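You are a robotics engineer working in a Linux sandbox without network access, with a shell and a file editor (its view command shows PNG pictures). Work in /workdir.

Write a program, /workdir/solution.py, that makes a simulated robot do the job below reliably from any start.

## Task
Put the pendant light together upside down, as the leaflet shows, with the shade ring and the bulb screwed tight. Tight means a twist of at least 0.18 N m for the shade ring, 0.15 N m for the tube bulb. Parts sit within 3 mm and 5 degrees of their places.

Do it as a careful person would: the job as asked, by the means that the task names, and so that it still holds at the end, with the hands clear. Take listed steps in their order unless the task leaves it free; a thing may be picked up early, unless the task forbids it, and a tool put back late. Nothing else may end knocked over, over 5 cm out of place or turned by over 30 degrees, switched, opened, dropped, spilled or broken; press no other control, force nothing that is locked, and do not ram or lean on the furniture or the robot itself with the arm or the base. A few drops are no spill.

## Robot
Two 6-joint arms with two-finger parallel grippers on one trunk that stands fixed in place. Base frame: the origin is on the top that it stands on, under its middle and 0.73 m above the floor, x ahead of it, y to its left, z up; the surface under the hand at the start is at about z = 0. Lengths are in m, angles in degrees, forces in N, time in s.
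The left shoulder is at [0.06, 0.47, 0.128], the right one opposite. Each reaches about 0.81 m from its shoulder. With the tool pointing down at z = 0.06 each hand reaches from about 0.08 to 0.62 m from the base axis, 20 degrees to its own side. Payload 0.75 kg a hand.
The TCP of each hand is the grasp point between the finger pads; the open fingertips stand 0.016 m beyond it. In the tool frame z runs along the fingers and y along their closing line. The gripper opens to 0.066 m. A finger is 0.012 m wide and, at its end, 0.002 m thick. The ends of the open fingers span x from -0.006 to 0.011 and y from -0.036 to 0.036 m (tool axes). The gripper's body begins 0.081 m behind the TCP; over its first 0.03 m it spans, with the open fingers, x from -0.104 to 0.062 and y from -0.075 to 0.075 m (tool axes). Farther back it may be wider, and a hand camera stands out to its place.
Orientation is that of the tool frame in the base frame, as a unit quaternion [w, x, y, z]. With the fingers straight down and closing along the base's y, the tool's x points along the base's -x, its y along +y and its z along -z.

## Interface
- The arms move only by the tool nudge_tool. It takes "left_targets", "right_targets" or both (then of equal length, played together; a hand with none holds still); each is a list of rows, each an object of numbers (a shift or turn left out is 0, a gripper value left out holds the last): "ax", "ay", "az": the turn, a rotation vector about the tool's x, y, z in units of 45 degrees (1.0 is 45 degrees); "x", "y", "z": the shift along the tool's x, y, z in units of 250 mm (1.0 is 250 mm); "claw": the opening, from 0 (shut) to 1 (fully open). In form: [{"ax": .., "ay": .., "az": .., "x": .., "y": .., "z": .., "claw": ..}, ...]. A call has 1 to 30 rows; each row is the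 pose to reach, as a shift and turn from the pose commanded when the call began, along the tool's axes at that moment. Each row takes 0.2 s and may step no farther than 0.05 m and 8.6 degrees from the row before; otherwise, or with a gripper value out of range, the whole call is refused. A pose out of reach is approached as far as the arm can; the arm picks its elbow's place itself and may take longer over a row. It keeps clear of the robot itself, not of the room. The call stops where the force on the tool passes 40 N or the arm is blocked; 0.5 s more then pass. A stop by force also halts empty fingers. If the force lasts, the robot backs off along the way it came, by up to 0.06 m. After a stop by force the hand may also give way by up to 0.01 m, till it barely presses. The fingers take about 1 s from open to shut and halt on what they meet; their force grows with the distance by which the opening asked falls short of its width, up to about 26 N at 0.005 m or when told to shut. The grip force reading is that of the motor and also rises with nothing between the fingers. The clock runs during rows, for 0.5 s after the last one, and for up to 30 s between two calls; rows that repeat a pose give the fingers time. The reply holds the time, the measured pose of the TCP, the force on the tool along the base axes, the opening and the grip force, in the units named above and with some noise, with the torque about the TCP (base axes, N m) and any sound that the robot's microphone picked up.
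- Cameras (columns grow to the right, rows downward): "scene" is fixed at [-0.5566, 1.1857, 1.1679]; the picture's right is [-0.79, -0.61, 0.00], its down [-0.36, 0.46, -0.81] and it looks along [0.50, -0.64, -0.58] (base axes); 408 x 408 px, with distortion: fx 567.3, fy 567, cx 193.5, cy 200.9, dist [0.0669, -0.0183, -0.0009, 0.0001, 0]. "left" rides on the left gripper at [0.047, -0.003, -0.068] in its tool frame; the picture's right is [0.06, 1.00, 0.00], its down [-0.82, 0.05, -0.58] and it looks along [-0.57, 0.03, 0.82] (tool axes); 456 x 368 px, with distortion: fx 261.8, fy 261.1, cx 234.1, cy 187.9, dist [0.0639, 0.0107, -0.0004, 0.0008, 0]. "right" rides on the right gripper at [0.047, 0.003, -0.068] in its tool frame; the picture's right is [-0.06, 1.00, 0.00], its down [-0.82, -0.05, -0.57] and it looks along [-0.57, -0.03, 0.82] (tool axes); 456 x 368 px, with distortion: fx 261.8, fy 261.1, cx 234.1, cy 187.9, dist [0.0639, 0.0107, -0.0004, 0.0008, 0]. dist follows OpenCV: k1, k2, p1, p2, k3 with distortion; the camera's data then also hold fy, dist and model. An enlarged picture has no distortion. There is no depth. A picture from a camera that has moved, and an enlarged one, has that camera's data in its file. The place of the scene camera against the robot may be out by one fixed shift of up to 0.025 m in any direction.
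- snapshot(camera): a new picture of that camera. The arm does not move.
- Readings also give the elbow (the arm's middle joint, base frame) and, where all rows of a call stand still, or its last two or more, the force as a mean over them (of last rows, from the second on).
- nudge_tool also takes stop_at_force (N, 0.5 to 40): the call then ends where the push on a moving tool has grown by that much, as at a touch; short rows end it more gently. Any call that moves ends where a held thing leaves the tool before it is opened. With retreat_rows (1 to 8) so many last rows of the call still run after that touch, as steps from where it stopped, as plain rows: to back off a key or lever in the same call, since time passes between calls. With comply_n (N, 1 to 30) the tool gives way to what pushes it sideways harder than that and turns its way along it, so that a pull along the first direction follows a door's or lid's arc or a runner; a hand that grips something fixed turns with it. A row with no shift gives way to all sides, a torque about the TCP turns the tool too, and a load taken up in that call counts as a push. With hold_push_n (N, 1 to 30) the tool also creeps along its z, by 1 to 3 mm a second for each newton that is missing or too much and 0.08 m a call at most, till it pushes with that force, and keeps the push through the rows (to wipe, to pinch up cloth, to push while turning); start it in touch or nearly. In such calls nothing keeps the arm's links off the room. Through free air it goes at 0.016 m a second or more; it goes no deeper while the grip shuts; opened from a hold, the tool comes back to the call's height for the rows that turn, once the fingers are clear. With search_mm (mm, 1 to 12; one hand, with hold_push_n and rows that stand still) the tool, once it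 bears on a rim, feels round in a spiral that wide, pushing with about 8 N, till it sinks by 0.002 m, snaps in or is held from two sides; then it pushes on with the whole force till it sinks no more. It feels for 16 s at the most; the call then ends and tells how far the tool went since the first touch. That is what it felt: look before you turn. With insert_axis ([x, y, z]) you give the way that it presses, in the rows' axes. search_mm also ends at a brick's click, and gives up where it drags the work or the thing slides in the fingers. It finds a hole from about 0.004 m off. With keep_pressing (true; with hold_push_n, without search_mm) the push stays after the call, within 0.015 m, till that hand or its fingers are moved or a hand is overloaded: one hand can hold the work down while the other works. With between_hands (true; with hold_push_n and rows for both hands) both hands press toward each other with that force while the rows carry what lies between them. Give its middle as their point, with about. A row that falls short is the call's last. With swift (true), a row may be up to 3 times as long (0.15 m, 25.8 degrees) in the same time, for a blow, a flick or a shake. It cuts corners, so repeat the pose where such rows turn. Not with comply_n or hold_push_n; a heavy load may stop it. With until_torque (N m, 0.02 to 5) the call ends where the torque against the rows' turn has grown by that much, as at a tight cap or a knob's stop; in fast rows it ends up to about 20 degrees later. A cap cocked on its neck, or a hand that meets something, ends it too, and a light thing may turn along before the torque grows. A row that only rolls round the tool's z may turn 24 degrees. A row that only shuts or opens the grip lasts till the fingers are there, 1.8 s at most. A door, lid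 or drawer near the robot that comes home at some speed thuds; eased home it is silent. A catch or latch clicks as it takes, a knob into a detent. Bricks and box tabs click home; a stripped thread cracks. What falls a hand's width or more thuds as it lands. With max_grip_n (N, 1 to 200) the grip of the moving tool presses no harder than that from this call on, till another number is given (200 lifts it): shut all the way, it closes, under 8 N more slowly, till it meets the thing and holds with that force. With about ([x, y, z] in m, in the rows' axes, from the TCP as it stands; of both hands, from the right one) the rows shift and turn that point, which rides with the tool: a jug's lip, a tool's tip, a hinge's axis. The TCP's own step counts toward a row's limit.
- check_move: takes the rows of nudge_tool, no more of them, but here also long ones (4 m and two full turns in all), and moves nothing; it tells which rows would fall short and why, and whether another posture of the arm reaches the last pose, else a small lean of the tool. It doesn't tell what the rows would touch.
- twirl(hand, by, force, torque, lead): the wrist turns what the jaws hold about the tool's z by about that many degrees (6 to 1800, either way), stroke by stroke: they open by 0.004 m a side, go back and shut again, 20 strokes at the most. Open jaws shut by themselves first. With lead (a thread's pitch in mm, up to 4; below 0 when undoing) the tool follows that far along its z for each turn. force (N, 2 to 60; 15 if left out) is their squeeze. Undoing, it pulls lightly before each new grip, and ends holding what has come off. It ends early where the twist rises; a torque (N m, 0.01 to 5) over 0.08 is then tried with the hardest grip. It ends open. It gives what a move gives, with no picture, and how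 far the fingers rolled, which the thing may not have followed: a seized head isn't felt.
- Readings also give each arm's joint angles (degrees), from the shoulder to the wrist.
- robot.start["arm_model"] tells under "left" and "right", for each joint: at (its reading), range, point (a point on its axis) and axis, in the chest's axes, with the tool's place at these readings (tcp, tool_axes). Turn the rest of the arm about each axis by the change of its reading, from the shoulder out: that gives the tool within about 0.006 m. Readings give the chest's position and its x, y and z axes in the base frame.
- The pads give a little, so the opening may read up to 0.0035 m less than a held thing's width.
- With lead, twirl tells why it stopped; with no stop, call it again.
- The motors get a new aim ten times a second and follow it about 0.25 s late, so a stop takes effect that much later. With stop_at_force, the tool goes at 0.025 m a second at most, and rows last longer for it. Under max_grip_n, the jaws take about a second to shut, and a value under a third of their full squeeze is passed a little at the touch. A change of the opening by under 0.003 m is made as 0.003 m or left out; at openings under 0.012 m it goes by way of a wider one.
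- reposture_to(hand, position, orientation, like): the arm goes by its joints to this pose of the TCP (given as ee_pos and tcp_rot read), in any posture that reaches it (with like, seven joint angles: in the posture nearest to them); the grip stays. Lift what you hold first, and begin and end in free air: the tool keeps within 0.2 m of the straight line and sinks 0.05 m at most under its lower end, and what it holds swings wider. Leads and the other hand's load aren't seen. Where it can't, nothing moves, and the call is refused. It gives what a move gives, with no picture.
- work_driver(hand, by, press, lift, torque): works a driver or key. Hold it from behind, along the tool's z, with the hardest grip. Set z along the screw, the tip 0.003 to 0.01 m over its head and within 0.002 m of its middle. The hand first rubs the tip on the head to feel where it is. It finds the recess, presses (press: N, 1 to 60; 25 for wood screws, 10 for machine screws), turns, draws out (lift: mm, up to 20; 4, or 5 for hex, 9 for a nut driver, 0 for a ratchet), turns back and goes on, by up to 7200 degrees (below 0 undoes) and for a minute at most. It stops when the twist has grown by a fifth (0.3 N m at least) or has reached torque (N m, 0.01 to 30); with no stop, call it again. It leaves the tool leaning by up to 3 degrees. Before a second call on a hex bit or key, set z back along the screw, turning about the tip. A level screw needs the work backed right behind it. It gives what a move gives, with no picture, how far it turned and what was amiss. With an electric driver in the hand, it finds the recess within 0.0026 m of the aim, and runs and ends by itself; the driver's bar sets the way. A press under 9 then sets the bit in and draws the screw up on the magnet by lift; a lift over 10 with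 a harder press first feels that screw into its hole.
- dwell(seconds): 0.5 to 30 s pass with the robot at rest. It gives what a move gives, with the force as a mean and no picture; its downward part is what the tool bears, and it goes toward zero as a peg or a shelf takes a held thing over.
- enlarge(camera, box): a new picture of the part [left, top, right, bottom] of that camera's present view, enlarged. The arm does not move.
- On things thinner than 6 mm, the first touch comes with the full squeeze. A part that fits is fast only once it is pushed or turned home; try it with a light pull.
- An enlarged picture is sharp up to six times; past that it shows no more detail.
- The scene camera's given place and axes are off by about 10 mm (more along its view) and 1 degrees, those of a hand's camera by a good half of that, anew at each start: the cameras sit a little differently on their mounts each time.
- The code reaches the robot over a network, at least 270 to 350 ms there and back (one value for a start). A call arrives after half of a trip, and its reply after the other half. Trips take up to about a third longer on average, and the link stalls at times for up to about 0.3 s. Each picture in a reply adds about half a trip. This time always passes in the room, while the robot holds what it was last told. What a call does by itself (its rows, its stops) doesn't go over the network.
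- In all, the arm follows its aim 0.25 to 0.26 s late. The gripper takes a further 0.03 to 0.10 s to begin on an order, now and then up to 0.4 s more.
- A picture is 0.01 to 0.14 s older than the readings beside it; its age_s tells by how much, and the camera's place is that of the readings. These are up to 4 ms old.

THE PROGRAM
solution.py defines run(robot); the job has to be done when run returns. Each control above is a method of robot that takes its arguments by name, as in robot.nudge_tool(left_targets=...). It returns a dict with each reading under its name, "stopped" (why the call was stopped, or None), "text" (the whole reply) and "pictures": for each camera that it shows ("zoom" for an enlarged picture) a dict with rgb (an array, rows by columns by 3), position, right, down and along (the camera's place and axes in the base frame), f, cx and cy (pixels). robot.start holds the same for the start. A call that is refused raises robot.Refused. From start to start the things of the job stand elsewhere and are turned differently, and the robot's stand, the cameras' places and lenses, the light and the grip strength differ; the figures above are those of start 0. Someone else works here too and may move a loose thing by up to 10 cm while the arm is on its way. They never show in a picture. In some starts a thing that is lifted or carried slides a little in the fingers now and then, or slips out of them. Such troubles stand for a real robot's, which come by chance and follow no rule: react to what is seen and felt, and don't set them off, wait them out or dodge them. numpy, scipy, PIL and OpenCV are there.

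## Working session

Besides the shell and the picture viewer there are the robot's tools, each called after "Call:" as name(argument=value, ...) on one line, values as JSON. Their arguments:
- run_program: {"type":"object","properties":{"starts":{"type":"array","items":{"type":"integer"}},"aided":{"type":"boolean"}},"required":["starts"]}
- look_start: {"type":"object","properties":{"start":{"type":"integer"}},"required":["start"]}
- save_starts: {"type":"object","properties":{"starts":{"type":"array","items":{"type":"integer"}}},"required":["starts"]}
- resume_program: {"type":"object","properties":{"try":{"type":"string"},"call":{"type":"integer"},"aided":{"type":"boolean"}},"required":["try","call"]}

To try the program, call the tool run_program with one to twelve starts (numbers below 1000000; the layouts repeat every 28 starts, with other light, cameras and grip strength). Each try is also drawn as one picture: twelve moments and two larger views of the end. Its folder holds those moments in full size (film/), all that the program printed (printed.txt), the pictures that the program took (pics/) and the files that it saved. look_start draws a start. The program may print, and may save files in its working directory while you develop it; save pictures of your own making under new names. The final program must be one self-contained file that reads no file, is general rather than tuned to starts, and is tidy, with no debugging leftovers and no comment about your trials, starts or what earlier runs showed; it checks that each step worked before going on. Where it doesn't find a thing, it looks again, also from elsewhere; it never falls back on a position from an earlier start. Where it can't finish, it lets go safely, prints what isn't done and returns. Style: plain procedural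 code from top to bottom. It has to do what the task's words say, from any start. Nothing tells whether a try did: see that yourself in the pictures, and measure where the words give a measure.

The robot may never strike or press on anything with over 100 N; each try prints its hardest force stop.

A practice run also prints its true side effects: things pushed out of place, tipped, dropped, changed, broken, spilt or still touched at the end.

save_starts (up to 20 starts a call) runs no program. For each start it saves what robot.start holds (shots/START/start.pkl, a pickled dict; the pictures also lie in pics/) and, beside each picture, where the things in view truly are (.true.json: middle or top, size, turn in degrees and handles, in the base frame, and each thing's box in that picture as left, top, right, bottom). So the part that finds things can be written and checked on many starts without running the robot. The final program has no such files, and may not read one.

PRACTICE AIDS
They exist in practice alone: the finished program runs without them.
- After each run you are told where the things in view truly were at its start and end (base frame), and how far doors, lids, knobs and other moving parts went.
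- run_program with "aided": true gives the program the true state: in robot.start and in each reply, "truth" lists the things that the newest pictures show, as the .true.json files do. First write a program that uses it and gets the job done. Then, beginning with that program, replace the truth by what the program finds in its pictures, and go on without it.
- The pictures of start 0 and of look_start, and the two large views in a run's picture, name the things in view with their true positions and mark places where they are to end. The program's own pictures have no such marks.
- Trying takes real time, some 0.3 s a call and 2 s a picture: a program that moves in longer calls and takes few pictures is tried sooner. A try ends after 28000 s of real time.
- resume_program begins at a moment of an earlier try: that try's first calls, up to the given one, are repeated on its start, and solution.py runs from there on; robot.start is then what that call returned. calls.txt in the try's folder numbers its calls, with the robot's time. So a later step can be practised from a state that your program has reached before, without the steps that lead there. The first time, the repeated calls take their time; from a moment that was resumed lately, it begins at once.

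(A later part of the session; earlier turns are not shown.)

```bash
cd /workdir && ls && wc -l src/* && cat b.sh && cat src/a_base.py
```

```text
__pycache__
b.sh
dev
mk.sh
pics
runs
shots
show_truth.py
solution.py
src
src_v1
start0
  325 src/a_base.py
  315 src/b_vision.py
  150 src/c_find.py
  228 src/d_plan.py
  556 src/e_steps.py
 1574 total
#!/bin/bash
/workdir/mk.sh "src/a_base.py src/b_vision.py src/c_find.py src/d_plan.py src/e_steps.py" "$@"
"""Put the pendant light together: collar, shade, washer, shade ring, bulb.

Lengths are in metres, angles in radians unless a name or call says degrees.
A pose is a 4 x 4 matrix. A part's own frame has z along its axis and its origin
in the middle of its lower end.
"""
import itertools
from collections import namedtuple

import cv2
import numpy as np
from numpy.linalg import inv, norm
from scipy.ndimage import map_coordinates
from scipy.optimize import least_squares
from scipy.spatial.transform import Rotation

# ---------------------------------------------------------------- the kit

BOARD_TOP = 0.012
BOARD_HALF = (0.15, 0.31)
PLATE_TOP = 0.032
PLATE_HALF = 0.0597
SOCKET_TOP = 0.142
SHADE_RADIUS = 0.0945
SHADE_HEIGHT = 0.043
BULB_LENGTH = 0.11
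BULB_RADIUS = 0.0215
CAP_LENGTH = 0.026


def ring_profile(outer, inner, height, bevel):
    return [(inner + bevel, 0), (outer - bevel, 0), (outer, bevel), (outer, height - bevel),
            (outer - bevel, height), (inner + bevel, height), (inner, height - bevel),
            (inner, bevel), (inner + bevel, 0)]


# Each round part as the (radius, height) corners of its section.
PROFILE = {
    "body": [(0, 0.110), (0.019, 0.110), (0.019, 0.140), (0.0172, SOCKET_TOP), (0, SOCKET_TOP)],
    "collar": ring_profile(0.0265, 0.0195, 0.012, 0.0009),
    "washer": ring_profile(0.027, 0.0193, 0.004, 0.0002),
    "ring": ring_profile(0.0263, 0.0191, 0.014, 0.0009),
    "shade": [(0.0205, 0), (0.048, 0), (0.095, 0.031), (0.095, SHADE_HEIGHT), (0.0935, SHADE_HEIGHT),
              (0.0935, 0.0315), (0.047, 0.0025), (0.0205, 0.0025), (0.0205, 0)],
    "bulb": [(0, 0), (0.005, 0), (0.013, 0.007), (0.013, CAP_LENGTH), (0.0145, CAP_LENGTH),
             (BULB_RADIUS, 0.047), (BULB_RADIUS, 0.09), (0.0211, 0.0945), (0.019, 0.0998),
             (0.0154, 0.1041), (0.0108, 0.1072), (0.0056, 0.1091), (0, BULB_LENGTH)],
}
STEM = [(0.012, PLATE_TOP), (0.012, 0.075), (0.024, 0.09), (0.024, 0.112), (0, 0.112)]
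PROFILE["foot"] = [(0.08, PLATE_TOP), *STEM]
HEIGHT = {name: max(z for _, z in corners) for name, corners in PROFILE.items()}
RADIUS = {name: max(r for r, _ in corners) for name, corners in PROFILE.items()}
COLOUR = {"body": "black", "foot": "gold", "collar": "gold", "shade": "white", "washer": "red", "ring": "black",
          "bulb": "white"}
RINGS = ("collar", "washer", "ring")
# The parts in their order, with the height of each one's lower end when it is home.
SEAT = {"collar": 0.112, "shade": 0.124, "washer": 0.127, "ring": 0.131, "bulb": 0.121}

# ---------------------------------------------------------------- the robot

HANDS = ("right", "left")
JOINTS = [0, 1, 3, 4, 5, 6]     # of the seven readings, those that move
FINGERTIP = 0.016               # beyond the TCP
FULL_OPENING = 0.066
PLAY = np.radians([0.3, 0.6, 0.3, 0.12, 0.2, 0.3])      # how far friction holds each joint back
SAG = np.radians([0, -0.8, -0.5, 0, 0, 0])              # first guess of what gravity adds
# Likely size of an arm's reading errors: six joint offsets, then the camera's shift and turn.
ERROR_SIZE = np.r_[np.radians([1.2, 0.8, 0.8, 2.5, 2.5, 2.5]), [0.006] * 3, np.radians([0.7] * 3)]

link = {}           # the robot and its newest readings
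arms = {}           # per hand: joint model, reading errors, commanded joints
places = {}         # pose of each thing as last seen
lost = {}           # per part that is not in places, the point where it was last
sightings = []      # measurements that the calibration rests on
fitted = []         # parts that are on the body
tight = []          # parts that are screwed tight


# ---------------------------------------------------------------- poses

def frame(turn=np.eye(3), place=(0, 0, 0)):
    pose = np.eye(4)
    pose[:3, :3] = turn
    pose[:3, 3] = place
    return pose


def rotation(vector):
    return cv2.Rodrigues(np.asarray(vector, float))[0]


def rotation_vector(turn):
    return Rotation.from_matrix(turn).as_rotvec()


def motion(six):
    return frame(rotation(six[3:6]), six[:3])


def difference(first, second):
    """Shift and turn from one pose to another, along the first one's axes."""
    change = inv(first) @ second
    return np.r_[change[:3, 3], rotation_vector(change[:3, :3])]


def carry(pose, points):
    return np.asarray(points) @ pose[:3, :3].T + pose[:3, 3]


def shifted(pose, shift):
    return frame(pose[:3, :3], pose[:3, 3] + shift)


def spin(degrees):
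    return frame(rotation([0, 0, np.radians(degrees)]))


def downward(yaw, lean=0):
    """Tool pointing down, its camera looking along yaw; lean turns it about the closing line."""
    return spin(yaw)[:3, :3] @ np.diag([-1.0, 1, -1]) @ rotation([0, np.radians(lean), 0])


def tilt(pose):
    """Degrees between a pose's z axis and the vertical."""
    return np.degrees(np.arccos(min(1, abs(pose[2, 2]))))


def middle(name, pose):
    return carry(pose, [0, 0, HEIGHT[name] / 2])


def unit(vectors):
    return vectors / (norm(vectors, axis=-1, keepdims=True) + 1e-12)


# ---------------------------------------------------------------- arm model

def call(control, **arguments):
    try:
        reply = getattr(link["robot"], control)(**arguments)
    except link["robot"].Refused as refusal:
        raise RuntimeError(f"the robot refused: {refusal}") from None
    if "left_ee_pos" in reply:
        link["now"] = reply
    return reply


def reading(hand, name):
    return link["now"][f"{hand}_{name}"]


def forward(hand, angles):
    """The tool's pose at these joint angles, and its Jacobian."""
    arm, pose, axes, points = arms[hand], np.eye(4), [], []
    for axis, point, angle in zip(arm["axis"], arm["point"], angles - arm["at"]):
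        axes.append(pose[:3, :3] @ axis)
        points.append(carry(pose, point))
        turn = rotation(axis * angle)
        pose = pose @ frame(turn, point - turn @ point)
    pose = pose @ arm["tool"]
    return pose, np.c_[np.cross(axes, pose[:3, 3] - points), axes].T


def inverse(hand, target, angles):
    """Joint angles for a pose, sought from the given ones, and whether they reach it."""
    for _ in range(40):
        pose, jacobian = forward(hand, angles)
        miss = np.r_[target[:3, 3] - pose[:3, 3], rotation_vector(target[:3, :3] @ pose[:3, :3].T)]
        if norm(miss) < 2e-5:
            break
        change = jacobian.T @ np.linalg.solve(jacobian @ jacobian.T + 1e-5 * np.eye(6), miss)
        angles = angles + change * min(1, 0.4 / abs(change).max())
    return angles, norm(miss) < 1e-3


def read_pose(hand):
    w, x, y, z = reading(hand, "tcp_rot")
    return frame(Rotation.from_quat([x, y, z, w]).as_matrix(), reading(hand, "ee_pos"))


def read_joints(hand, pose=None):
    """The joint readings, made finer by the pose reading."""
    coarse = np.radians(reading(hand, "joint angles"))[JOINTS]
    return inverse(hand, read_pose(hand) if pose is None else pose, coarse)[0]


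def tool_pose(hand):
    """Where the tool truly is."""
    return forward(hand, read_joints(hand) + arms[hand]["error"][:6])[0]


def wrist_offset(hand, pose):
    """From the shoulder to the wrist, with the tool at this pose."""
    return pose[:3, 3] - arms[hand]["hand length"] * pose[:3, 2] - arms[hand]["point"][1]


def posture(hand, target):
    """Joint readings at which the tool truly has this pose; None if that is not well in reach."""
    arm, wrist = arms[hand], wrist_offset(hand, target)
    if norm(wrist) > arm["reach"]:
        return None
    angles = np.array([np.arctan2(wrist[1], wrist[0]) * arm["axis"][0][2], 0.2, 1.4, 0, 1.2, 0])
    turn = forward(hand, angles)[0][:3, :3]
    turn = rotation(np.cross(turn[:, 2], target[:3, 2])) @ turn
    angles[5] = rotation_vector(turn.T @ target[:3, :3])[2] * arm["roll sign"]
    angles, reached = inverse(hand, target, angles)
    angles = (angles - arm["error"][:6] + np.pi) % (2 * np.pi) - np.pi
    low, high = arm["range"].T
    inside = np.all((angles > low + 0.08) & (angles < high - 0.08))
    return angles if reached and inside and angles[4] > 0.25 else None


def picture_pose(picture):
    axes = np.c_[picture["right"], picture["down"], picture["along"]]
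    return frame(Rotation.from_matrix(axes).as_matrix(), picture["position"])


def set_up(robot):
    for store in (link, arms, places, lost, sightings, fitted, tight):
        store.clear()
    link.update(robot=robot, now=robot.start)
    chest = np.array(robot.start["chest position"])
    for hand in HANDS:
        model = robot.start["arm_model"][hand]
        point = np.array(model["point"])[JOINTS] + chest
        tool = frame(Rotation.from_matrix(np.array(model["tool_axes"]).T).as_matrix(), model["tcp"] + chest)
        arms[hand] = {
            "axis": unit(np.array(model["axis"])[JOINTS]), "point": point, "tool": tool,
            "at": np.radians(model["at"])[JOINTS], "range": np.radians(model["range"])[JOINTS],
            "hand length": norm(tool[:3, 3] - point[4]), "roll sign": np.sign(model["axis"][6] @ tool[:3, 2]),
            "reach": 0.99 * (norm(point[2] - point[1]) + norm(point[4] - point[2])),
            "mount": inv(read_pose(hand)) @ picture_pose(robot.start["pictures"][hand]),
            "error": np.zeros(12), "sag": SAG.copy(), "holds": None, "grip": None, "parked": False,
        }
        arms[hand]["aim"] = read_joints(hand)


# ---------------------------------------------------------------- moving

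def held_pose(hand):
    return tool_pose(hand) @ inv(arms[hand]["holds"][1])


def lose_hold(hand):
    name = arms[hand]["holds"][0]
    lost[name] = middle(name, held_pose(hand))
    arms[hand]["holds"] = None
    raise RuntimeError(f"the {name} has slipped out of the fingers")


def play(hand, path, opening=None, **options):
    """Send commanded poses as rows. True if the torque asked for ended them; any other stop raises."""
    arm = arms[hand]
    for first in range(0, len(path), 28):
        start, rows = forward(hand, arm["aim"])[0], []
        for pose in path[first:first + 28]:
            step = difference(start, pose) / np.r_[[0.25] * 3, [np.pi / 4] * 3]
            rows.append(dict(zip(("x", "y", "z", "ax", "ay", "az"), map(float, step))))
            arm["aim"] = inverse(hand, pose, arm["aim"])[0]
        if opening is not None:
            rows[0]["claw"] = opening / FULL_OPENING
        stopped = call("nudge_tool", **{hand + "_targets": rows}, **options)["stopped"]
        if stopped:
            arm["aim"] = read_joints(hand) + arm["sag"] / 2
            if "torque grew" in stopped:
                return True
            if "left the tool" in stopped and arm["holds"]:
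                lose_hold(hand)
            raise RuntimeError(stopped)
    return False


def straight(hand, aim, stride):
    """Commanded poses from the present aim to a new one; the TCP, or the part held, goes straight."""
    begin, holds = arms[hand]["aim"], arms[hand]["holds"]
    load = middle(holds[0], inv(holds[1])) if holds else np.zeros(3)
    start, end = carry(forward(hand, begin)[0], load), carry(forward(hand, aim)[0], load)
    count = int(norm(end - start) / stride) + 1
    while True:
        path = [frame(forward(hand, begin + (aim - begin) * part)[0][:3, :3], start + (end - start) * part)
                @ frame(place=-load) for part in np.linspace(0, 1, count + 1)]
        turn = np.degrees(max(norm(difference(a, b)[3:]) for a, b in zip(path, path[1:])))
        if turn <= 8:
            return path[1:]
        count = max(count + 1, int(count * turn / 8))


def move(hand, target, opening=None, stride=0.03):
    """Go straight to a true pose, aiming past it by what friction and gravity will take off."""
    arm, goal, before = arms[hand], posture(hand, target), read_joints(hand)
    if goal is None:
        raise RuntimeError(f"the {hand} hand can't reach the place")
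    way = np.sign(goal - before) * (abs(goal - before) > np.radians([0.08, 0.15, 0.15, 0.15, 0.15, 0.3]))
    aim = np.where(way != 0, goal + arm["sag"] + PLAY * way, arm["aim"])
    play(hand, straight(hand, aim, stride), opening)
    after = read_joints(hand)
    went = (after - before) * way > np.radians([0.08, 0.25, 0.3, 0.2, 0.35, 0.3])
    trust = np.where(abs(goal - before) > 0.02, 1, 0.6)
    arm["sag"] += went * trust * (aim - after - PLAY * way - arm["sag"])


def trim(hand, place, point=np.zeros(3), tolerance=0.0009):
    """Bring a point that rides with the tool over a place, by small turns of the wrist."""
    arm = arms[hand]
    for _ in range(5):
        angles = read_joints(hand)
        pose, jacobian = forward(hand, angles + arm["error"][:6])
        lever = pose[:3, :3] @ point
        miss = (place - pose[:3, 3] - lever)[:2]
        if norm(miss) < tolerance:
            return
        effect = (jacobian[:3] + np.cross(jacobian[3:].T, lever).T)[:2]
        used = [3, 4] if norm(miss) < 0.004 and abs(np.linalg.det(effect[:, 3:5])) > 0.015 else None
        if used is None:
            change = np.linalg.lstsq(jacobian, np.r_[miss, 0, 0, 0, 0], rcond=1e-2)[0]
        else:
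            change = np.zeros(6)
            change[used] = np.linalg.solve(effect[:, used], miss)
        change[abs(change) * norm(effect, axis=0) < 0.00035] = 0
        turning_back = (arm["aim"] - angles - arm["sag"]) * change < 0
        play(hand, straight(hand, arm["aim"] + change + turning_back * np.sign(change) * PLAY / 2, 0.01))


def set_claw(hand, opening):
    play(hand, [forward(hand, arms[hand]["aim"])[0]], opening)
```

```bash
cd /workdir && cat src/b_vision.py
```

```text
# ---------------------------------------------------------------- pictures

def sigmoid(x):
    return 1 / (1 + np.exp(-x))


def colour_maps(rgb):
    """For each colour of the kit, how well each pixel matches it."""
    smooth = cv2.GaussianBlur(rgb.astype(np.float32), (0, 0), 0.6)
    logs = np.log(smooth + 12)
    red, yellow, light = logs[..., 0] - logs[..., 1], logs[..., 1] - logs[..., 2], logs.mean(2)
    lively = light + 1.5 * np.maximum(red + yellow, -0.1)
    return {
        "rgb": smooth,
        "gold": sigmoid((yellow - 0.55) * 8) * sigmoid((0.6 - red) * 10),
        "red": sigmoid((red - 0.52) * 10) * sigmoid((0.6 - yellow) * 8),
        "black": sigmoid((np.percentile(lively[:200], 65) - 0.75 - lively) * 5),
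        "white": 0.8 * (light - 2 * abs(red) - 2 * np.maximum(yellow, -0.05)),
    }


def project(view, points):
    """Pixels of points given in the camera's frame."""
    depth = np.maximum(points[:, 2], 1e-3)
    x, y = np.clip(points[:, 0] / depth, -3, 3), np.clip(points[:, 1] / depth, -3, 3)
    k1, k2, p1, p2, _ = view["dist"]
    r2 = np.minimum(x * x + y * y, 2)
    scale = 1 + k1 * r2 + k2 * r2 * r2
    return np.c_[view["f"] * (x * scale + 2 * p1 * x * y + p2 * (r2 + 2 * x * x)) + view["cx"],
                 view["fy"] * (y * scale + 2 * p2 * x * y + p1 * (r2 + 2 * y * y)) + view["cy"]]


def sample(image, pixels, outside=0.0):
    return map_coordinates(image, [pixels[..., 1], pixels[..., 0]], order=1, cval=outside)


def mount(hand, error=None):
    """The camera's true pose in the tool's frame."""
    error = arms[hand]["error"] if error is None else error
    return arms[hand]["mount"] @ motion(error[6:])


def camera_pose(view, error=None):
    error = arms[view["hand"]]["error"] if error is None else error
    return forward(view["hand"], view["joints"] + error[:6])[0] @ mount(view["hand"], error)


def finger_corners(opening, side, back):
    """The corners of a finger's section, this far back from its tip."""
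    inner, outer = opening / 2, opening / 2 + 0.002 + min(0.47 * back, 0.025)
    return [(x, side * y, FINGERTIP - back)
            for x in (0.009 + 0.19 * back, -0.002 - 0.2 * back) for y in (inner, outer)]


def look(hand):
    """Take a picture with a hand's camera and mark what its own fingers hide."""
    view = dict(call("snapshot", camera=hand)["pictures"][hand], hand=hand, opening=reading(hand, "grip_width"))
    view["joints"] = read_joints(hand, picture_pose(view) @ inv(arms[hand]["mount"]))
    view["maps"] = colour_maps(view["rgb"])
    fingers = np.zeros(view["rgb"].shape[:2], np.uint8)
    for side in (-1, 1):
        corners = sum((finger_corners(view["opening"], side, back) for back in np.arange(0, 0.075, 0.01)), [])
        pixels = project(view, carry(inv(mount(hand)), corners))
        cv2.fillConvexPoly(fingers, cv2.convexHull(pixels.astype(np.int32)), 1)
    view["free"] = 1.0 - cv2.dilate(fingers, np.ones((9, 9), np.uint8))
    return view


# ---------------------------------------------------------------- edges of the parts

def first_hit(profile, eye, rays):
    """How far along each ray (in ray lengths) it meets a round part; inf if it doesn't."""
    corners = np.array(profile)
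    (r0, z0), (dr, dz) = corners[:-1].T, np.diff(corners, axis=0).T
    flat = abs(dz) < 1e-6
    with np.errstate(all="ignore"):
        start, growth = r0 + dr / dz * (eye[2] - z0), dr / dz * rays[:, 2:]
        a = (rays[:, :2] ** 2).sum(1)[:, None] - growth ** 2
        b = (rays[:, :2] @ eye[:2])[:, None] - start * growth
        root = np.sqrt(b * b - a * (eye[:2] @ eye[:2] - start ** 2))
        far = np.where(flat, (z0 - eye[2]) / rays[:, 2:], np.stack([(root - b) / a, (-root - b) / a]))
        radius = np.hypot(eye[0] + far * rays[:, :1], eye[1] + far * rays[:, 1:2])
        part = np.where(flat, (radius - r0) / dr, (eye[2] + far * rays[:, 2:] - z0) / dz)
    return np.where((part >= 0) & (part <= 1) & (far > 0), far, np.inf).min((0, 2))


def circle(radius, height, count):
    """Points of a level circle and its direction there."""
    angle = np.arange(count) * 2 * np.pi / count
    cos, sin = np.cos(angle), np.sin(angle)
    return np.c_[radius * cos, radius * sin, np.full(count, height)], np.c_[-sin, cos, 0 * sin]


def outline(profile, eye):
    """Points on a round part's outline as seen from the eye, with outward normals."""
    pieces = []
    for (r0, z0), (r1, z1) in zip(profile, profile[1:]):
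        if r0 > 0:
            pieces.append(circle(r0, z0, 48))
        if abs(z1 - z0) > 0.001:
            slope = (r1 - r0) / (z1 - z0)
            cos = (r0 + slope * (eye[2] - z0)) / max(np.hypot(*eye[:2]), 1e-6)
            if abs(cos) < 1:
                count = int(abs(z1 - z0) / 0.003) + 1
                heights = z0 + (z1 - z0) * (np.arange(count) + 0.5) / count
                radii = r0 + slope * (heights - z0)
                for angle in np.arctan2(eye[1], eye[0]) + np.array([1, -1]) * np.arccos(cos):
                    out = np.array([np.cos(angle), np.sin(angle)])
                    pieces.append((np.c_[radii[:, None] * out, heights], np.tile([*slope * out, 1], (count, 1))))
    points, along = map(np.vstack, zip(*pieces))
    normals = unit(np.cross(along, points - eye))
    ahead, behind = (np.isfinite(first_hit(profile, eye, points + gap * normals - eye)) for gap in (1e-4, -1e-4))
    normals[ahead] *= -1
    return points[ahead != behind], normals[ahead != behind]


def facing(points, along, eye, outward):
    """Edge points with their normals across the line of sight, on the outward side."""
    normals = unit(np.cross(along, points - eye))
    return points, normals * np.sign((normals * outward).sum(-1))[:, None]


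def body_edges(eye):
    points, normals = outline(PROFILE["body"], eye)
    upper = points[:, 2] > 0.113
    edges = [(points[upper], normals[upper], "black")]
    for out in np.array([(1, 0, 0), (0, 1, 0), (-1, 0, 0), (0, -1, 0)]):
        if eye @ out < PLATE_HALF:
            along = np.cross([0, 0, 1], out)
            points = PLATE_HALF * (out + np.linspace(-0.9, 0.9, 14)[:, None] * along) + [0, 0, PLATE_TOP]
            stem = [(0, PLATE_TOP), (0.012, PLATE_TOP), (0.028, 0.09), (0.028, 0.145), (0, 0.145)]
            points = points[first_hit(stem, eye, points - eye) > 1]
            edges.append((*facing(points, along, eye, out), "gold"))
    return edges


def shade_edges(eye):
    edges = []
    for radius, height, count, side in ((0.0935, SHADE_HEIGHT, 96, 1), (0.0205, 0.0025, 40, -1)):
        points, along = circle(radius, height, count)
        seen = first_hit(PROFILE["shade"], eye, points - eye) > 0.97
        edges.append((*facing(points[seen], along[seen], eye, side * points[seen] * [1, 1, 0]), "white"))
    return edges


def bulb_edges(eye, on_bench):
    """On the bench the glass is white. In the hand's shadow or over the shade, any contrast counts."""
    points, normals = outline(PROFILE["bulb"], eye)
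    if on_bench:
        glass = points[:, 2] >= CAP_LENGTH
        return [(points[glass], normals[glass], "white")]
    seam, along = circle(0.0145, CAP_LENGTH, 48)
    seen = first_hit(PROFILE["bulb"], eye, seam - eye) > 0.99
    return [(points, normals, "any"), (*facing(seam[seen], along[seen], eye, np.array([0, 0, -1])), "any")]


def finger_edges(eye, opening):
    """The upper, end and inner edge of both fingers."""
    edges = []
    for side in (-1, 1):
        upper = np.array([0.009, side * opening / 2, FINGERTIP])
        lower = np.array([-0.0017, side * opening / 2, FINGERTIP])
        for start, along, outward in ((upper, np.array([0.18, side * 0.47, -1]) * 0.025, (1, 0, 0)),
                                      (upper, lower - upper, (0, -side, 0)),
                                      (lower, np.array([-0.16, 0, -1]) * 0.03, (0, -side, 0))):
            points = start + np.linspace(0.12, 0.88, 14)[:, None] * along
            edges.append((*facing(points, along, eye, np.array(outward)), "black"))
    return edges


def visible_edges(view, name, pose, blockers):
    """Edges of a thing at a pose (camera frame) that no blocker hides or backs with the same colour."""
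    eye = inv(pose)[:3, 3]
    if name == "fingers":
        return finger_edges(eye, view["opening"])
    if name == "body":
        edges = body_edges(eye)
    elif name == "shade":
        edges = shade_edges(eye)
    elif name == "bulb":
        edges = bulb_edges(eye, carry(camera_pose(view), middle(name, pose))[2] < 0.06)
    else:
        edges = [(*outline(PROFILE[name], eye), COLOUR[name])]
    visible = []
    for points, normals, colour in edges:
        seen = sample(view["free"], project(view, carry(pose, points))) > 0.9
        for gap in (-0.0012, 0.0012) if blockers else ():
            hits = []
            for other, other_pose in blockers:
                there = inv(other_pose) @ pose
                source = carry(there, eye)
                hits.append(first_hit(PROFILE[other], source, carry(there, points + gap * normals) - source))
            alike = np.array([COLOUR[other] == colour for other, _ in blockers])[np.argmin(hits, 0)]
            seen &= np.min(hits, 0) > np.where(alike & (gap > 0), 100, 0.98)
        visible.append((points[seen], normals[seen], colour))
    return visible


def find_edges(view, colour, points, normals, span):
    """Along each normal (camera frame), the pixel where the colour ends, and how clearly."""
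    pixels = project(view, points)
    across = unit(project(view, points + 1e-4 * normals) - pixels)
    steps = np.arange(-span - 2, span + 2.01, 0.5)
    line = pixels[:, None] + steps[:, None] * across[:, None]
    rgb = np.stack([sample(view["maps"]["rgb"][..., channel], line, np.nan) for channel in range(3)], -1)
    if colour == "any":
        fall = 2 * norm(np.log((rgb[:, :-6] + 12) / (rgb[:, 6:] + 12)), axis=2)
    else:
        match = sample(view["maps"][colour], line, np.nan)
        fall = match[:, :-6] - match[:, 6:]
    fall, steps, rows = np.nan_to_num(fall), steps[3:-3], np.arange(len(points))
    best = np.argmax(fall * (1 - 0.3 * (steps / (span + 1)) ** 2), 1)
    strength = fall[rows, best]
    change = np.nan_to_num(norm(rgb[:, 2:-4] - rgb[:, 4:-2], axis=2))
    best = np.argmax(np.where(abs(np.arange(len(steps)) - best[:, None]) <= 3, change, -1), 1)
    best = np.clip(best, 1, len(steps) - 2)
    before, peak, after = (change[rows, best + k] for k in (-1, 0, 1))
    offset = steps[best] + 0.5 * np.clip(0.5 * (before - after) / np.minimum(before - 2 * peak + after, -1e-6), -1, 1)
    return pixels + offset[:, None] * across, across, np.clip(strength / 0.3, 0, 1) * (strength > 0.1)


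def fit(view, name, guess, doubt, span, blockers=()):
    """Fit a thing's edges to a picture from a guessed pose (camera frame).

    doubt is the likely error of the guess along the thing's own axes, span how far (m) to seek.
    Gives the pose, the weight matrix of that measurement, and the count and share of edges that agree.
    """
    # The seventh unknown is how far (pixels) blur and shadow move all edges outward.
    change, prior = np.zeros(7), np.diag(1 / np.square([*doubt, 0.3]))
    reach = np.clip(view["f"] * span / norm(carry(guess, [0, 0, HEIGHT.get(name, 0)])), 3, 30)
    for pixel_span in np.geomspace(reach, 2, 5):
        pose, found = guess @ motion(change), []
        for points, normals, colour in visible_edges(view, name, pose, blockers):
            if len(points):
                found.append((points, *find_edges(view, colour, carry(pose, points),
                                                  normals @ pose[:3, :3].T, pixel_span)))
        if not found:
            return {"pose": guess, "count": 0, "share": 0}
        points, pixels, across, clear = map(np.concatenate, zip(*found))
        for _ in range(5):
            misses = [((project(view, carry(guess @ motion(change + nudge), points)) - pixels) * across).sum(1)
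                      for nudge in 1e-5 * np.eye(7, k=-1)]
            miss = misses[0] + change[6]
            slope = np.c_[(np.array(misses[1:]) - misses[0]).T / 1e-5, np.ones(len(miss))]
            weight = clear / (1 + (miss / (pixel_span / 3.5)) ** 2) / (pixel_span / 2) ** 2
            weights = slope.T @ (slope * weight[:, None])
            change -= np.linalg.solve(weights + prior, slope.T @ (weight * miss) + prior @ change)
    agree = (abs(miss) < 1.2) & (clear > 0.4)
    weights = weights[:6, :6] - np.outer(weights[6, :6], weights[6, :6]) / (weights[6, 6] + prior[6, 6])
    return {"pose": guess @ motion(change), "weights": weights, "count": agree.sum(), "share": agree.mean()}


def doubt(sideways, upward, tilt_degrees, spin_degrees=0.01):
    return np.r_[sideways, sideways, upward, np.radians([tilt_degrees, tilt_degrees, spin_degrees])]


# ---------------------------------------------------------------- calibration

def note(view, name, result):
    """Keep a measurement of the fingers or of a thing at rest for the calibration."""
    floor = doubt(0.0002, 0.0003, 0.15, 0.15) if name == "fingers" else doubt(0.0006, 0.0006, 0.2, 0.2)
    spread = inv(result["weights"] + 1e-3 * np.eye(6)) + np.diag(floor ** 2)
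    sightings.append({"hand": view["hand"], "joints": view["joints"], "name": name, "pose": result["pose"],
                      "scale": np.linalg.cholesky(inv(spread)).T})


def calibrate():
    """Find the joint offsets and camera places that best explain all sightings."""
    names = sorted({seen["name"] for seen in sightings} - {"fingers"})

    def unpack(values):
        errors = dict(zip(HANDS, values[:24].reshape(2, 12) * ERROR_SIZE))
        slides = values[24:].reshape(-1, 3) * [0.02, 0.02, 0.2]
        return errors, {name: shifted(places[name], [x, y, 0]) @ spin(np.degrees(turn))
                        for name, (x, y, turn) in zip(names, slides)}

    def misfit(values):
        errors, poses = unpack(values)
        parts = [values]
        for seen in sightings:
            error = errors[seen["hand"]]
            if seen["name"] == "fingers":
                expected = inv(mount(seen["hand"], error))
            else:
                expected = inv(camera_pose(seen, error)) @ poses[seen["name"]]
            miss = seen["scale"] @ difference(seen["pose"], expected)
            parts.append(miss / (1 + miss @ miss / 25) ** 0.35)
        return np.concatenate(parts)

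    start = np.r_[np.concatenate([arms[hand]["error"] / ERROR_SIZE for hand in HANDS]), np.zeros(3 * len(names))]
    errors, poses = unpack(least_squares(misfit, start, ftol=1e-4, max_nfev=25).x)
    places.update(poses)
    for hand in HANDS:
        arms[hand]["error"] = errors[hand]


def sight_fingers(view):
    """Measure where the camera sits, from the edges of the fingers in its picture."""
    guess = inv(mount(view["hand"]))
    edges = finger_edges(inv(guess)[:3, 3], view["opening"])
    points, normals = (np.vstack([edge[k] for edge in edges]) for k in (0, 1))

    def contrast(pose):
        inside, outside = (sample(view["maps"]["black"], project(view, carry(pose, points + gap * normals)))
                           for gap in (-0.0012, 0.0012))
        return (inside - outside).sum()

    steps = np.arange(-0.015, 0.0151, 0.0015)
    guess = max((shifted(guess, shift) for shift in itertools.product(steps, steps, steps[::2])), key=contrast)
    result = fit(view, "fingers", guess, doubt(0.004, 0.004, 1, 1), 0.003)
    if result["share"] > 0.5:
        note(view, "fingers", result)
    return result["share"] > 0.5
```

```bash
cd /workdir && cat src/c_find.py
```

```text
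# ---------------------------------------------------------------- finding things

CELL = 0.0025
GRID = np.stack(np.meshgrid(np.arange(0.0, 0.66, CELL), np.arange(-0.62, 0.56, CELL), indexing="ij"), -1)


def stencil(name, heading):
    """Seen from above and turned by heading: the cells that a thing covers and those around it."""
    span = np.arange(-48, 49) * CELL if name == "shade" else np.arange(-32, 33) * CELL
    x, y = np.meshgrid(span, span, indexing="ij")
    along, across = np.moveaxis(np.stack([x, y], -1) @ spin(heading)[:2, :2], -1, 0)
    radius = np.hypot(x, y)
    if name == "body":
        edge = np.maximum(abs(along), abs(across))
        return edge < 0.055, (edge > 0.065) & (edge < 0.078)
    if name == "shade":
        return (radius > 0.03) & (radius < 0.085), (radius > 0.1) & (radius < 0.115)
    if name == "bulb":
        glass = np.hypot(along - np.clip(along, -0.003, 0.034), across)
        neck = (along > -0.05) & (along < 0) & (abs(across) < np.maximum(0.011, 0.019 + 0.3 * along))
        inside = (glass < 0.019) | neck
        near, far = (cv2.dilate(inside.astype(np.uint8), cv2.getStructuringElement(cv2.MORPH_ELLIPSE, (k, k))) > 0
                     for k in (5, 11))
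        return inside, far & ~near
    return (radius > 0.019) & (radius < 0.027), (radius < 0.011) | (radius > 0.033) & (radius < 0.038)


def lying_pose(name, place, heading, level):
    """A thing as it would lie on a level with its middle over this place."""
    if name == "bulb":
        turn = spin(heading)[:3, :3] @ rotation([0, np.pi / 2, 0])
        return frame(turn, [*place, level + BULB_RADIUS] - turn[:, 2] * BULB_LENGTH / 2)
    return frame(spin(heading)[:3, :3], [*place, level])


def peaks(view, name, level, region=True):
    """Likely (place, heading) pairs of a thing, from the picture laid flat at a level."""
    points = np.c_[GRID.reshape(-1, 2), np.full(GRID[..., 0].size, level)]
    in_camera = carry(inv(camera_pose(view)), points)
    pixels = project(view, in_camera)
    shown = (sample(view["free"], pixels) * (in_camera[:, 2] > 0.02)).reshape(GRID.shape[:2]).astype(np.float32)
    colour = "gold" if name == "body" else COLOUR[name]
    match = shown * sample(view["maps"][colour], pixels).reshape(shown.shape)
    headings = {"body": range(-45, 45, 9), "bulb": range(0, 360, 12)}.get(name, [0])
    scores = []
    for heading in headings:
        means = []
        for cells in stencil(name, heading):
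            kernel = (cells / cells.sum()).astype(np.float32)
            share = cv2.filter2D(shown, -1, kernel, borderType=cv2.BORDER_CONSTANT)
            total = cv2.filter2D(match, -1, kernel, borderType=cv2.BORDER_CONSTANT)
            means.append(np.where(share > 0.65, total / np.maximum(share, 0.1), np.nan))
        scores.append(np.nan_to_num(means[0] - means[1]))
    best, which = np.max(scores, 0) * region, np.argmax(scores, 0)
    found = []
    while len(found) < 3 and best.max() > 0.2:
        cell = np.unravel_index(best.argmax(), best.shape)
        found.append((GRID[cell], headings[which[cell]]))
        best[norm(GRID - GRID[cell], axis=2) < max(0.035, RADIUS[name])] = 0
    return found


def leaning(name, centre):
    """Poses of a round part in the shade's dish: level, and leaning toward or away from its middle."""
    outward = centre - (places["shade"] if "shade" in places else places["body"])[:3, 3]
    turns = (spin(np.degrees(np.arctan2(outward[1], outward[0])))[:3, :3] @ rotation([0, slope, 0])
             for slope in (0, 0.35, -0.35))
    return [frame(turn, centre - turn[:, 2] * HEIGHT[name] / 2) for turn in turns]


def guesses(view, name):
    """Likely poses of a thing: on the bench and, for the part in work, also on the lamp."""
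    if name == "body":
        return [lying_pose(name, *peak, 0) for peak in peaks(view, name, PLATE_TOP)]
    poses = []
    for place, heading in peaks(view, name, {"shade": 0.045, "bulb": 0.03}.get(name, 0.022)):
        pose = lying_pose(name, place, heading, BOARD_TOP)
        if name in RINGS and in_dish([*place, 0.04]):
            poses += leaning(name, np.r_[place, ground([[*place, 0.04]], name)[0] + HEIGHT[name] / 2 + 0.003])
        poses.append(settled(name, pose) if name in RINGS else pose)
    if name == in_work():
        poses += [home(name, lift=lift) for lift in (0, 0.011)]
        if name in RINGS:
            for place, _ in peaks(view, name, 0.142, norm(GRID - places["body"][:2, 3], axis=2) < 0.08):
                poses += leaning(name, np.r_[place, 0.135 + HEIGHT[name] / 2])
    return poses


def measure(view, name, guess, doubt_of_guess, span, blockers=()):
    """Fit a thing near a guessed pose (base frame); the result's "world" is where it is. None if it isn't."""
    camera = camera_pose(view)
    result = fit(view, name, inv(camera) @ guess, doubt_of_guess, span,
                 [(other, inv(camera) @ pose) for other, pose in blockers])
    result["world"] = camera @ result["pose"]
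    return result if result["share"] > 0.6 and result["count"] >= 20 else None


def plausible(name, pose):
    """Whether a thing could lie so: on something, and not inside a fixture or another part."""
    centre = middle(name, pose)
    if name == "body":
        return abs(pose[2, 3]) < 0.04
    local = carry(inv(places["body"]), [centre])
    if centre[2] > 0.1:
        return name == in_work() and norm(local[0, :2]) < 0.085 and centre[2] < 0.2
    return (-0.012 < centre[2] - ground([centre], name)[0] < 0.045
            and box_distance(FIXTURES, local) > (0.016 if name == "bulb" else 0)
            and all(norm(centre - middle(other, there)) > 0.025 for other, there in others(name) if other != "shade"))


def hiding(name):
    """The things that may hide a part."""
    return others(name) + [("foot", places["body"])]


def quality(result):
    return result["share"] * result["count"] ** 0.5


def find(view, name):
    """Seek a thing anywhere in a picture. The result's "merit" tells how sure and near it is."""
    found = []
    for guess in guesses(view, name):
        if name in ("body", "shade"):
            result = measure(view, name, guess, doubt(0.012, 0.012, 4, 5), 0.012, hiding(name) if name == "shade" else ())
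        else:
            result = measure(view, name, guess, doubt(0.008, 0.008, 10), 0.007, hiding(name))
        if result and result["share"] > 0.67 and plausible(name, result["world"]):
            result["merit"] = result["share"] * min(1, result["count"] / 60) - 0.5 * norm(result["pose"][:3, 3])
            found.append(result)
    return max(found, key=lambda result: result["merit"], default=None)


def settled(name, pose, unsure=0.3):
    """A measured pose as the part would rest there, with its y axis level. A slope under unsure counts as none."""
    centre, axis = middle(name, pose), pose[:3, 2] * (np.sign(pose[2, 2]) if name in RINGS else 1)
    heading, slope = np.degrees(np.arctan2(axis[1], axis[0])), np.arccos(np.clip(axis[2], -1, 1))
    local = carry(inv(places["body"]), centre)[:2]
    overhang = local - np.clip(local, *np.outer([-1, 1], np.subtract(BOARD_HALF, 0.003)))
    if name in RINGS and (0 if slope > 0.2 else 0.006) < norm(overhang) < 0.027 and slope < 0.7:
        heading = np.degrees(np.arctan2(*(places["body"][:2, :2] @ overhang)[::-1]))
        slope = np.arcsin(BOARD_TOP / (RADIUS[name] + max(0, norm(overhang) - 0.005)))
    elif slope < (0.06 if name == "shade" else 0.1 if centre[2] > 0.1 else unsure):
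        heading, slope = 0, 0
    turn = spin(heading)[:3, :3] @ rotation([0, slope, 0])
    lowest = ground([centre], name, -0.003)[0] + (BULB_RADIUS if name == "bulb" else HEIGHT[name] / 2)
    centre[2] = max(centre[2], lowest - 0.002)
    return frame(turn, centre - turn[:, 2] * HEIGHT[name] / 2)
```

```bash
cd /workdir && cat src/d_plan.py
```

```text
# ---------------------------------------------------------------- room for the hands

def box_points(low, high):
    spans = (np.linspace(a, b, int((b - a) / 0.012) + 2) for a, b in zip(low, high))
    points = np.array(list(itertools.product(*spans)))
    return points[(np.isclose(points, low) | np.isclose(points, high)).any(1)]


# The gripper behind its fingers, in the tool's frame: rail, camera, housing and wrist.
HAND_POINTS = np.vstack([box_points(low, high) for low, high in (
    ((-0.032, -0.075, -0.115), (0.032, 0.075, -0.081)),
    ((0.03, -0.016, -0.105), (0.062, 0.016, -0.065)),
    ((-0.09, -0.025, -0.12), (-0.03, 0.025, -0.1)),
    ((-0.106, -0.025, -0.165), (-0.03, 0.025, -0.12)),
    ((-0.04, -0.04, -0.24), (0.04, 0.04, -0.115)))])
# Boxes as (middle, half size). Around the body: its plate, the battens, the block and the leaflet.
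FIXTURES = [((0, 0, 0), (0.061, 0.061, PLATE_TOP)), ((0, 0, 0), (0.07, 0.05, 0.03)), ((0, 0, 0), (0.05, 0.07, 0.03)),
            ((0.06, -0.24, 0), (0.025, 0.025, 0.034)), ((0.4, 0.465, 0), (0.25, 0.3, 0.27))]
# What parts may lie on: the board, the washer's sticks and the plate.
SUPPORTS = [((0, 0, 0), (*BOARD_HALF, BOARD_TOP)), ((0.06, -0.14, 0), (0.028, 0.017, 0.02)), FIXTURES[0]]
# In the base frame: the robot's mast and the feet of its arms.
ROBOT_PARTS = [((0, 0, 0.5), (0.04, 0.04, 0.5)), ((0.06, 0.47, 0.1), (0.07, 0.07, 0.1)),
               ((0.06, -0.47, 0.1), (0.07, 0.07, 0.1))]


def finger_points(opening):
    return np.array([(x, side * (opening / 2 + y), FINGERTIP - back)
                     for back in np.r_[0, 0.004, 0.008:0.1:0.008] for side in (-1, 1)
                     for x in np.linspace(-0.004 - 0.28 * back, 0.01 + 0.22 * back, 3)
                     for y in (0, 0.003 + min(0.47 * back, 0.025))])


def part_points(name, pose):
    return carry(pose, np.vstack([circle(radius, height, 16)[0] for radius, height in PROFILE[name]]))


def box_distance(boxes, points):
    centres, halves = np.array(boxes).transpose(1, 0, 2)
    beyond = abs(points[:, None] - centres) - halves
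    return (norm(np.maximum(beyond, 0), axis=2) + np.minimum(beyond.max(2), 0)).min()


def profile_distance(profile, points):
    corners = np.array(profile)
    flat = np.c_[np.hypot(points[:, 0], points[:, 1]), points[:, 2]]
    flat = flat[((flat < corners.max(0) + 0.06) & (flat > corners.min(0) - 0.06)).all(1)]
    offsets, steps = flat[:, None] - corners[:-1], np.diff(corners, axis=0)
    part = np.clip((offsets * steps).sum(2) / (steps ** 2).sum(1), 0, 1)
    return norm(offsets - part[..., None] * steps, axis=2).min(initial=0.06)


def dish_level(points):
    """Height of the shade's inside under each point that is in or over it, else 0."""
    if "shade" not in places:
        return np.zeros(len(points))
    local = carry(inv(places["shade"]), points)
    radius = norm(local[:, :2], axis=1)
    above = local[:, 2] - np.interp(radius, [0.047, 0.0935], [0.0025, 0.0315])
    return np.where((radius < SHADE_RADIUS) & (above > -0.015), np.asarray(points)[:, 2] - above, 0)


def in_dish(point):
    return dish_level([point])[0] > 0


def ground(points, name, margin=0.0):
    """Height of what a part, or the fingers that take it, would meet under each point."""
    local, level = carry(inv(places["body"]), points), np.zeros(len(points))
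    for centre, half in SUPPORTS:
        level[(abs(local - centre) < np.add(half, margin))[:, :2].all(1)] = half[2]
    return level if name == "shade" else np.maximum(level, dish_level(points))


def clearance(points, things):
    """Least distance from the points to the robot, the fixtures and the given (name, pose) things."""
    local = carry(inv(places["body"]), points)
    return min(box_distance(ROBOT_PARTS, points), box_distance(FIXTURES, local), profile_distance(STEM, local),
               *(profile_distance(PROFILE[name], carry(inv(pose), points)) for name, pose in things))


def others(name):
    return [(other, pose) for other, pose in places.items() if other != name]


def in_work():
    """The part that is to be fitted or tightened next."""
    return next((name for name in SEAT if name not in (tight if name in THREAD else fitted)), None)


def lamp(body):
    """The body and the parts on it, as (name, pose) things."""
    return [("body", body), ("foot", body)] + [(part, home(part, body)) for part in fitted]


def home(name, body=None, lift=0.0):
    """A part's pose on the body."""
    body = places["body"] if body is None else body
    return frame(place=body[:3, 3] + [0, 0, SEAT[name] + lift])


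# ---------------------------------------------------------------- planning grips

# A way to grip: the point between the pads in the part's frame and in the tool's, the opening to
# come with, the width held, and the leans (degrees from the part's axis) that the tool may have.
Grip = namedtuple("Grip", "on_part on_tool opening width leans")
RING_LEANS = (15, 0, 30, -15, 45, -30, -45)
TIP = (0.003, 0, 0.011)
# Per part: first the grip for fitting it, then a narrow one for getting it out of a tight spot.
GRIPS = {name: [Grip((0, 0, height), TIP, FULL_OPENING, 2 * RADIUS[name], RING_LEANS),
                Grip((0, 0.023, height), TIP, 0.022, 0.007, RING_LEANS)]
         for name, height in (("collar", 0.007), ("washer", 0.002), ("ring", 0.008))}
GRIPS["shade"] = [Grip((0, 0.094, 0.036), TIP, 0.026, 0.004, (0,))]
GRIPS["bulb"] = [Grip((0, 0, 0.062), (0.0035, 0, 0.003), 0.062, 0.043, (-45, -38, -52, 45, -70, 70, -90, 90, 0)),
                 Grip((0, 0, 0.015), TIP, 0.04, 0.026, (-90, 90, -110, 110, -130, 130))]
ENOUGH_ROOM = 0.012


def backed(tool, rise):
    """The tool drawn back along its fingers till it is this much higher."""
    return shifted(tool, tool[:3, 2] * rise / tool[2, 2])


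def way_out(tool, rise):
    """The way from a grip: first straight up, then back along the fingers."""
    return backed(shifted(tool, [0, 0, min(rise, 0.02)]), max(rise - 0.02, 0))


def aloft(tool, load=None):
    """The tool raised till it clears the lamp with its load, a (name, hold) pair."""
    points = np.vstack([HAND_POINTS, finger_points(0), *([part_points(load[0], inv(load[1]))] if load else [])])
    top = SEAT["shade"] + SHADE_HEIGHT if "shade" in fitted else SOCKET_TOP + 0.01
    return shifted(tool, [0, 0, max(0, top + 0.02 - carry(tool, points)[:, 2].min())])


def room_at(hand, name, tool, hold, opening, things):
    """Least room for the hand on its way to and from a grip; None if it can't get there."""
    path = [way_out(tool, rise) for rise in np.arange(0, 0.061, 0.01)]
    top = aloft(path[-1], (name, hold))
    if any(posture(hand, pose) is None for pose in (top, tool)):
        return None
    centre = middle(name, tool @ inv(hold))
    if ground([centre], name)[0] > 0.025 or in_dish(centre):    # the fingertips may touch what it lies on
        path[0] = way_out(tool, 0.008)
    path += [shifted(path[-1], [0, 0, rise]) for rise in np.arange(0.015, top[2, 3] - path[-1][2, 3], 0.015)]
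    shape, low = np.vstack([HAND_POINTS, finger_points(opening)]), carry(tool, HAND_POINTS)
    return min(ENOUGH_ROOM, (low[:, 2] - ground(low, name, 0.005)).min(),
               clearance(np.vstack([carry(pose, shape) for pose in path]), things))


def lean_of(hold):
    return np.degrees(np.arctan2(hold[2, 0], -hold[2, 2]))


def fitting_turn(hand, name, hold, things):
    """The best turn about the socket (a pose) for fitting a part that is held so; None if there is none."""
    if name == "bulb" and not -65 < lean_of(hold) < -28:     # else the hand's camera can't see its neck
        return None
    shape = np.vstack([HAND_POINTS, finger_points(GRIPS[name][0].opening)[48:]])
    choices = []
    for turn in map(spin, range(0, 360, 10)):
        tool = home(name, lift=0.003) @ turn @ hold
        high = aloft(tool, (name, hold))
        angles = posture(hand, high)
        if angles is not None and clearance(carry(tool, shape), things) > 0.006:
            choices.append((max(norm(wrist_offset(hand, high)), 0.55) + 0.005 * abs(angles[5]), len(choices), turn))
    return min(choices)[2] if choices else None


def grip_choices(name, pose, grip, hands, for_fitting):
    """The (cost, hand, lean, tool pose) of all ways to apply a grip that keep the fingertips off the ground."""
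    tips = np.vstack([finger_points(width)[:12] for width in (grip.opening, grip.width)])
    best_lean = 15 if name in RINGS else grip.leans[0]
    for lean, yaw in itertools.product(grip.leans, range(0, 360, 15)):
        tool = pose @ spin(yaw) @ frame(downward(0, lean), grip.on_part - downward(0, lean) @ grip.on_tool)
        ends = carry(tool, tips)
        rise = max(0, (ground(ends, name, 0.003) - ends[:, 2]).max() + (-0.002 if name == "washer" else 0.0015))
        if tool[2, 2] < -0.57 and abs(tool[2, 1]) < 0.15 and rise < 0.007:
            tool[2, 3] += rise
            cost = rise + 0.002 * (tilt(tool) / 45) ** 2 + 0.02 * abs(tool[2, 1])
            cost += 0.005 * for_fitting * ((lean - best_lean) / 45) ** 2
            for hand in hands:
                turning = norm(difference(tool_pose(hand), tool)[3:])
                yield cost + 0.005 * norm(wrist_offset(hand, tool)) + 0.0005 * turning, hand, lean, tool


def plan_grip(name, pose, things, hands=HANDS, for_fitting=True):
    """The best (hand, tool pose, grip) for taking a part at a pose; None if there is no room or reach."""
    on_body = [thing for thing in things if thing[0] == "shade" and thing[1][2, 3] > 0.1]
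    for grip in GRIPS[name][:1 if for_fitting else 2]:
        best, best_score, fits = None, -np.inf, {}
        for cost, hand, lean, tool in sorted(grip_choices(name, pose, grip, hands, for_fitting), key=lambda c: c[0]):
            if ENOUGH_ROOM - cost <= best_score:
                break
            hold = inv(pose) @ tool
            if (hand, lean) not in fits:
                fits[hand, lean] = not for_fitting or fitting_turn(hand, name, hold, on_body) is not None
            room = room_at(hand, name, tool, hold, grip.opening, things) if fits[hand, lean] else None
            if room is not None and room > 0.004 and room - cost > best_score:
                best, best_score = (hand, tool, grip), room - cost
        if best:
            return best
    return None


def plan_spot(hand, name, hold):
    """A free, level place to lay a held part from which it can be taken for fitting; None if there is none."""
    things = others(name)
    later = things + [("shade", home("shade"))] * (name in ("washer", "ring", "bulb"))
    here, spots = tool_pose(hand)[:2, 3], []
    for place in itertools.product(np.arange(0.11, 0.42, 0.025), np.arange(-0.38, 0.39, 0.025)):
        around = circle(max(RADIUS[name], HEIGHT[name] / 2) + 0.006, 0.025, 16)[0] + [*place, 0]
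        level, free = ground(around, name), clearance(around, things)
        if np.ptp(level) == 0 and free > 0.015 and norm(place - places["body"][:2, 3]) > 0.15:
            spots.append((0.05 * norm(place - here) - free, place, level[0]))
    for _, place, level in sorted(spots):
        toward = arms[hand]["point"][1][:2] - place
        for heading in np.degrees(np.arctan2(toward[1], toward[0])) + np.array([0, 60, -60, 120, -120, 180]):
            spot = lying_pose(name, place, heading, level)
            if (spot @ hold)[2, 2] > 0:
                spot = spot @ spin(180)
            if (room_at(hand, name, spot @ hold, hold, arms[hand]["grip"].opening, things) or 0) > 0.008:
                if plan_grip(name, spot, later):
                    return spot
                if name != "bulb":
                    break
    return None
```

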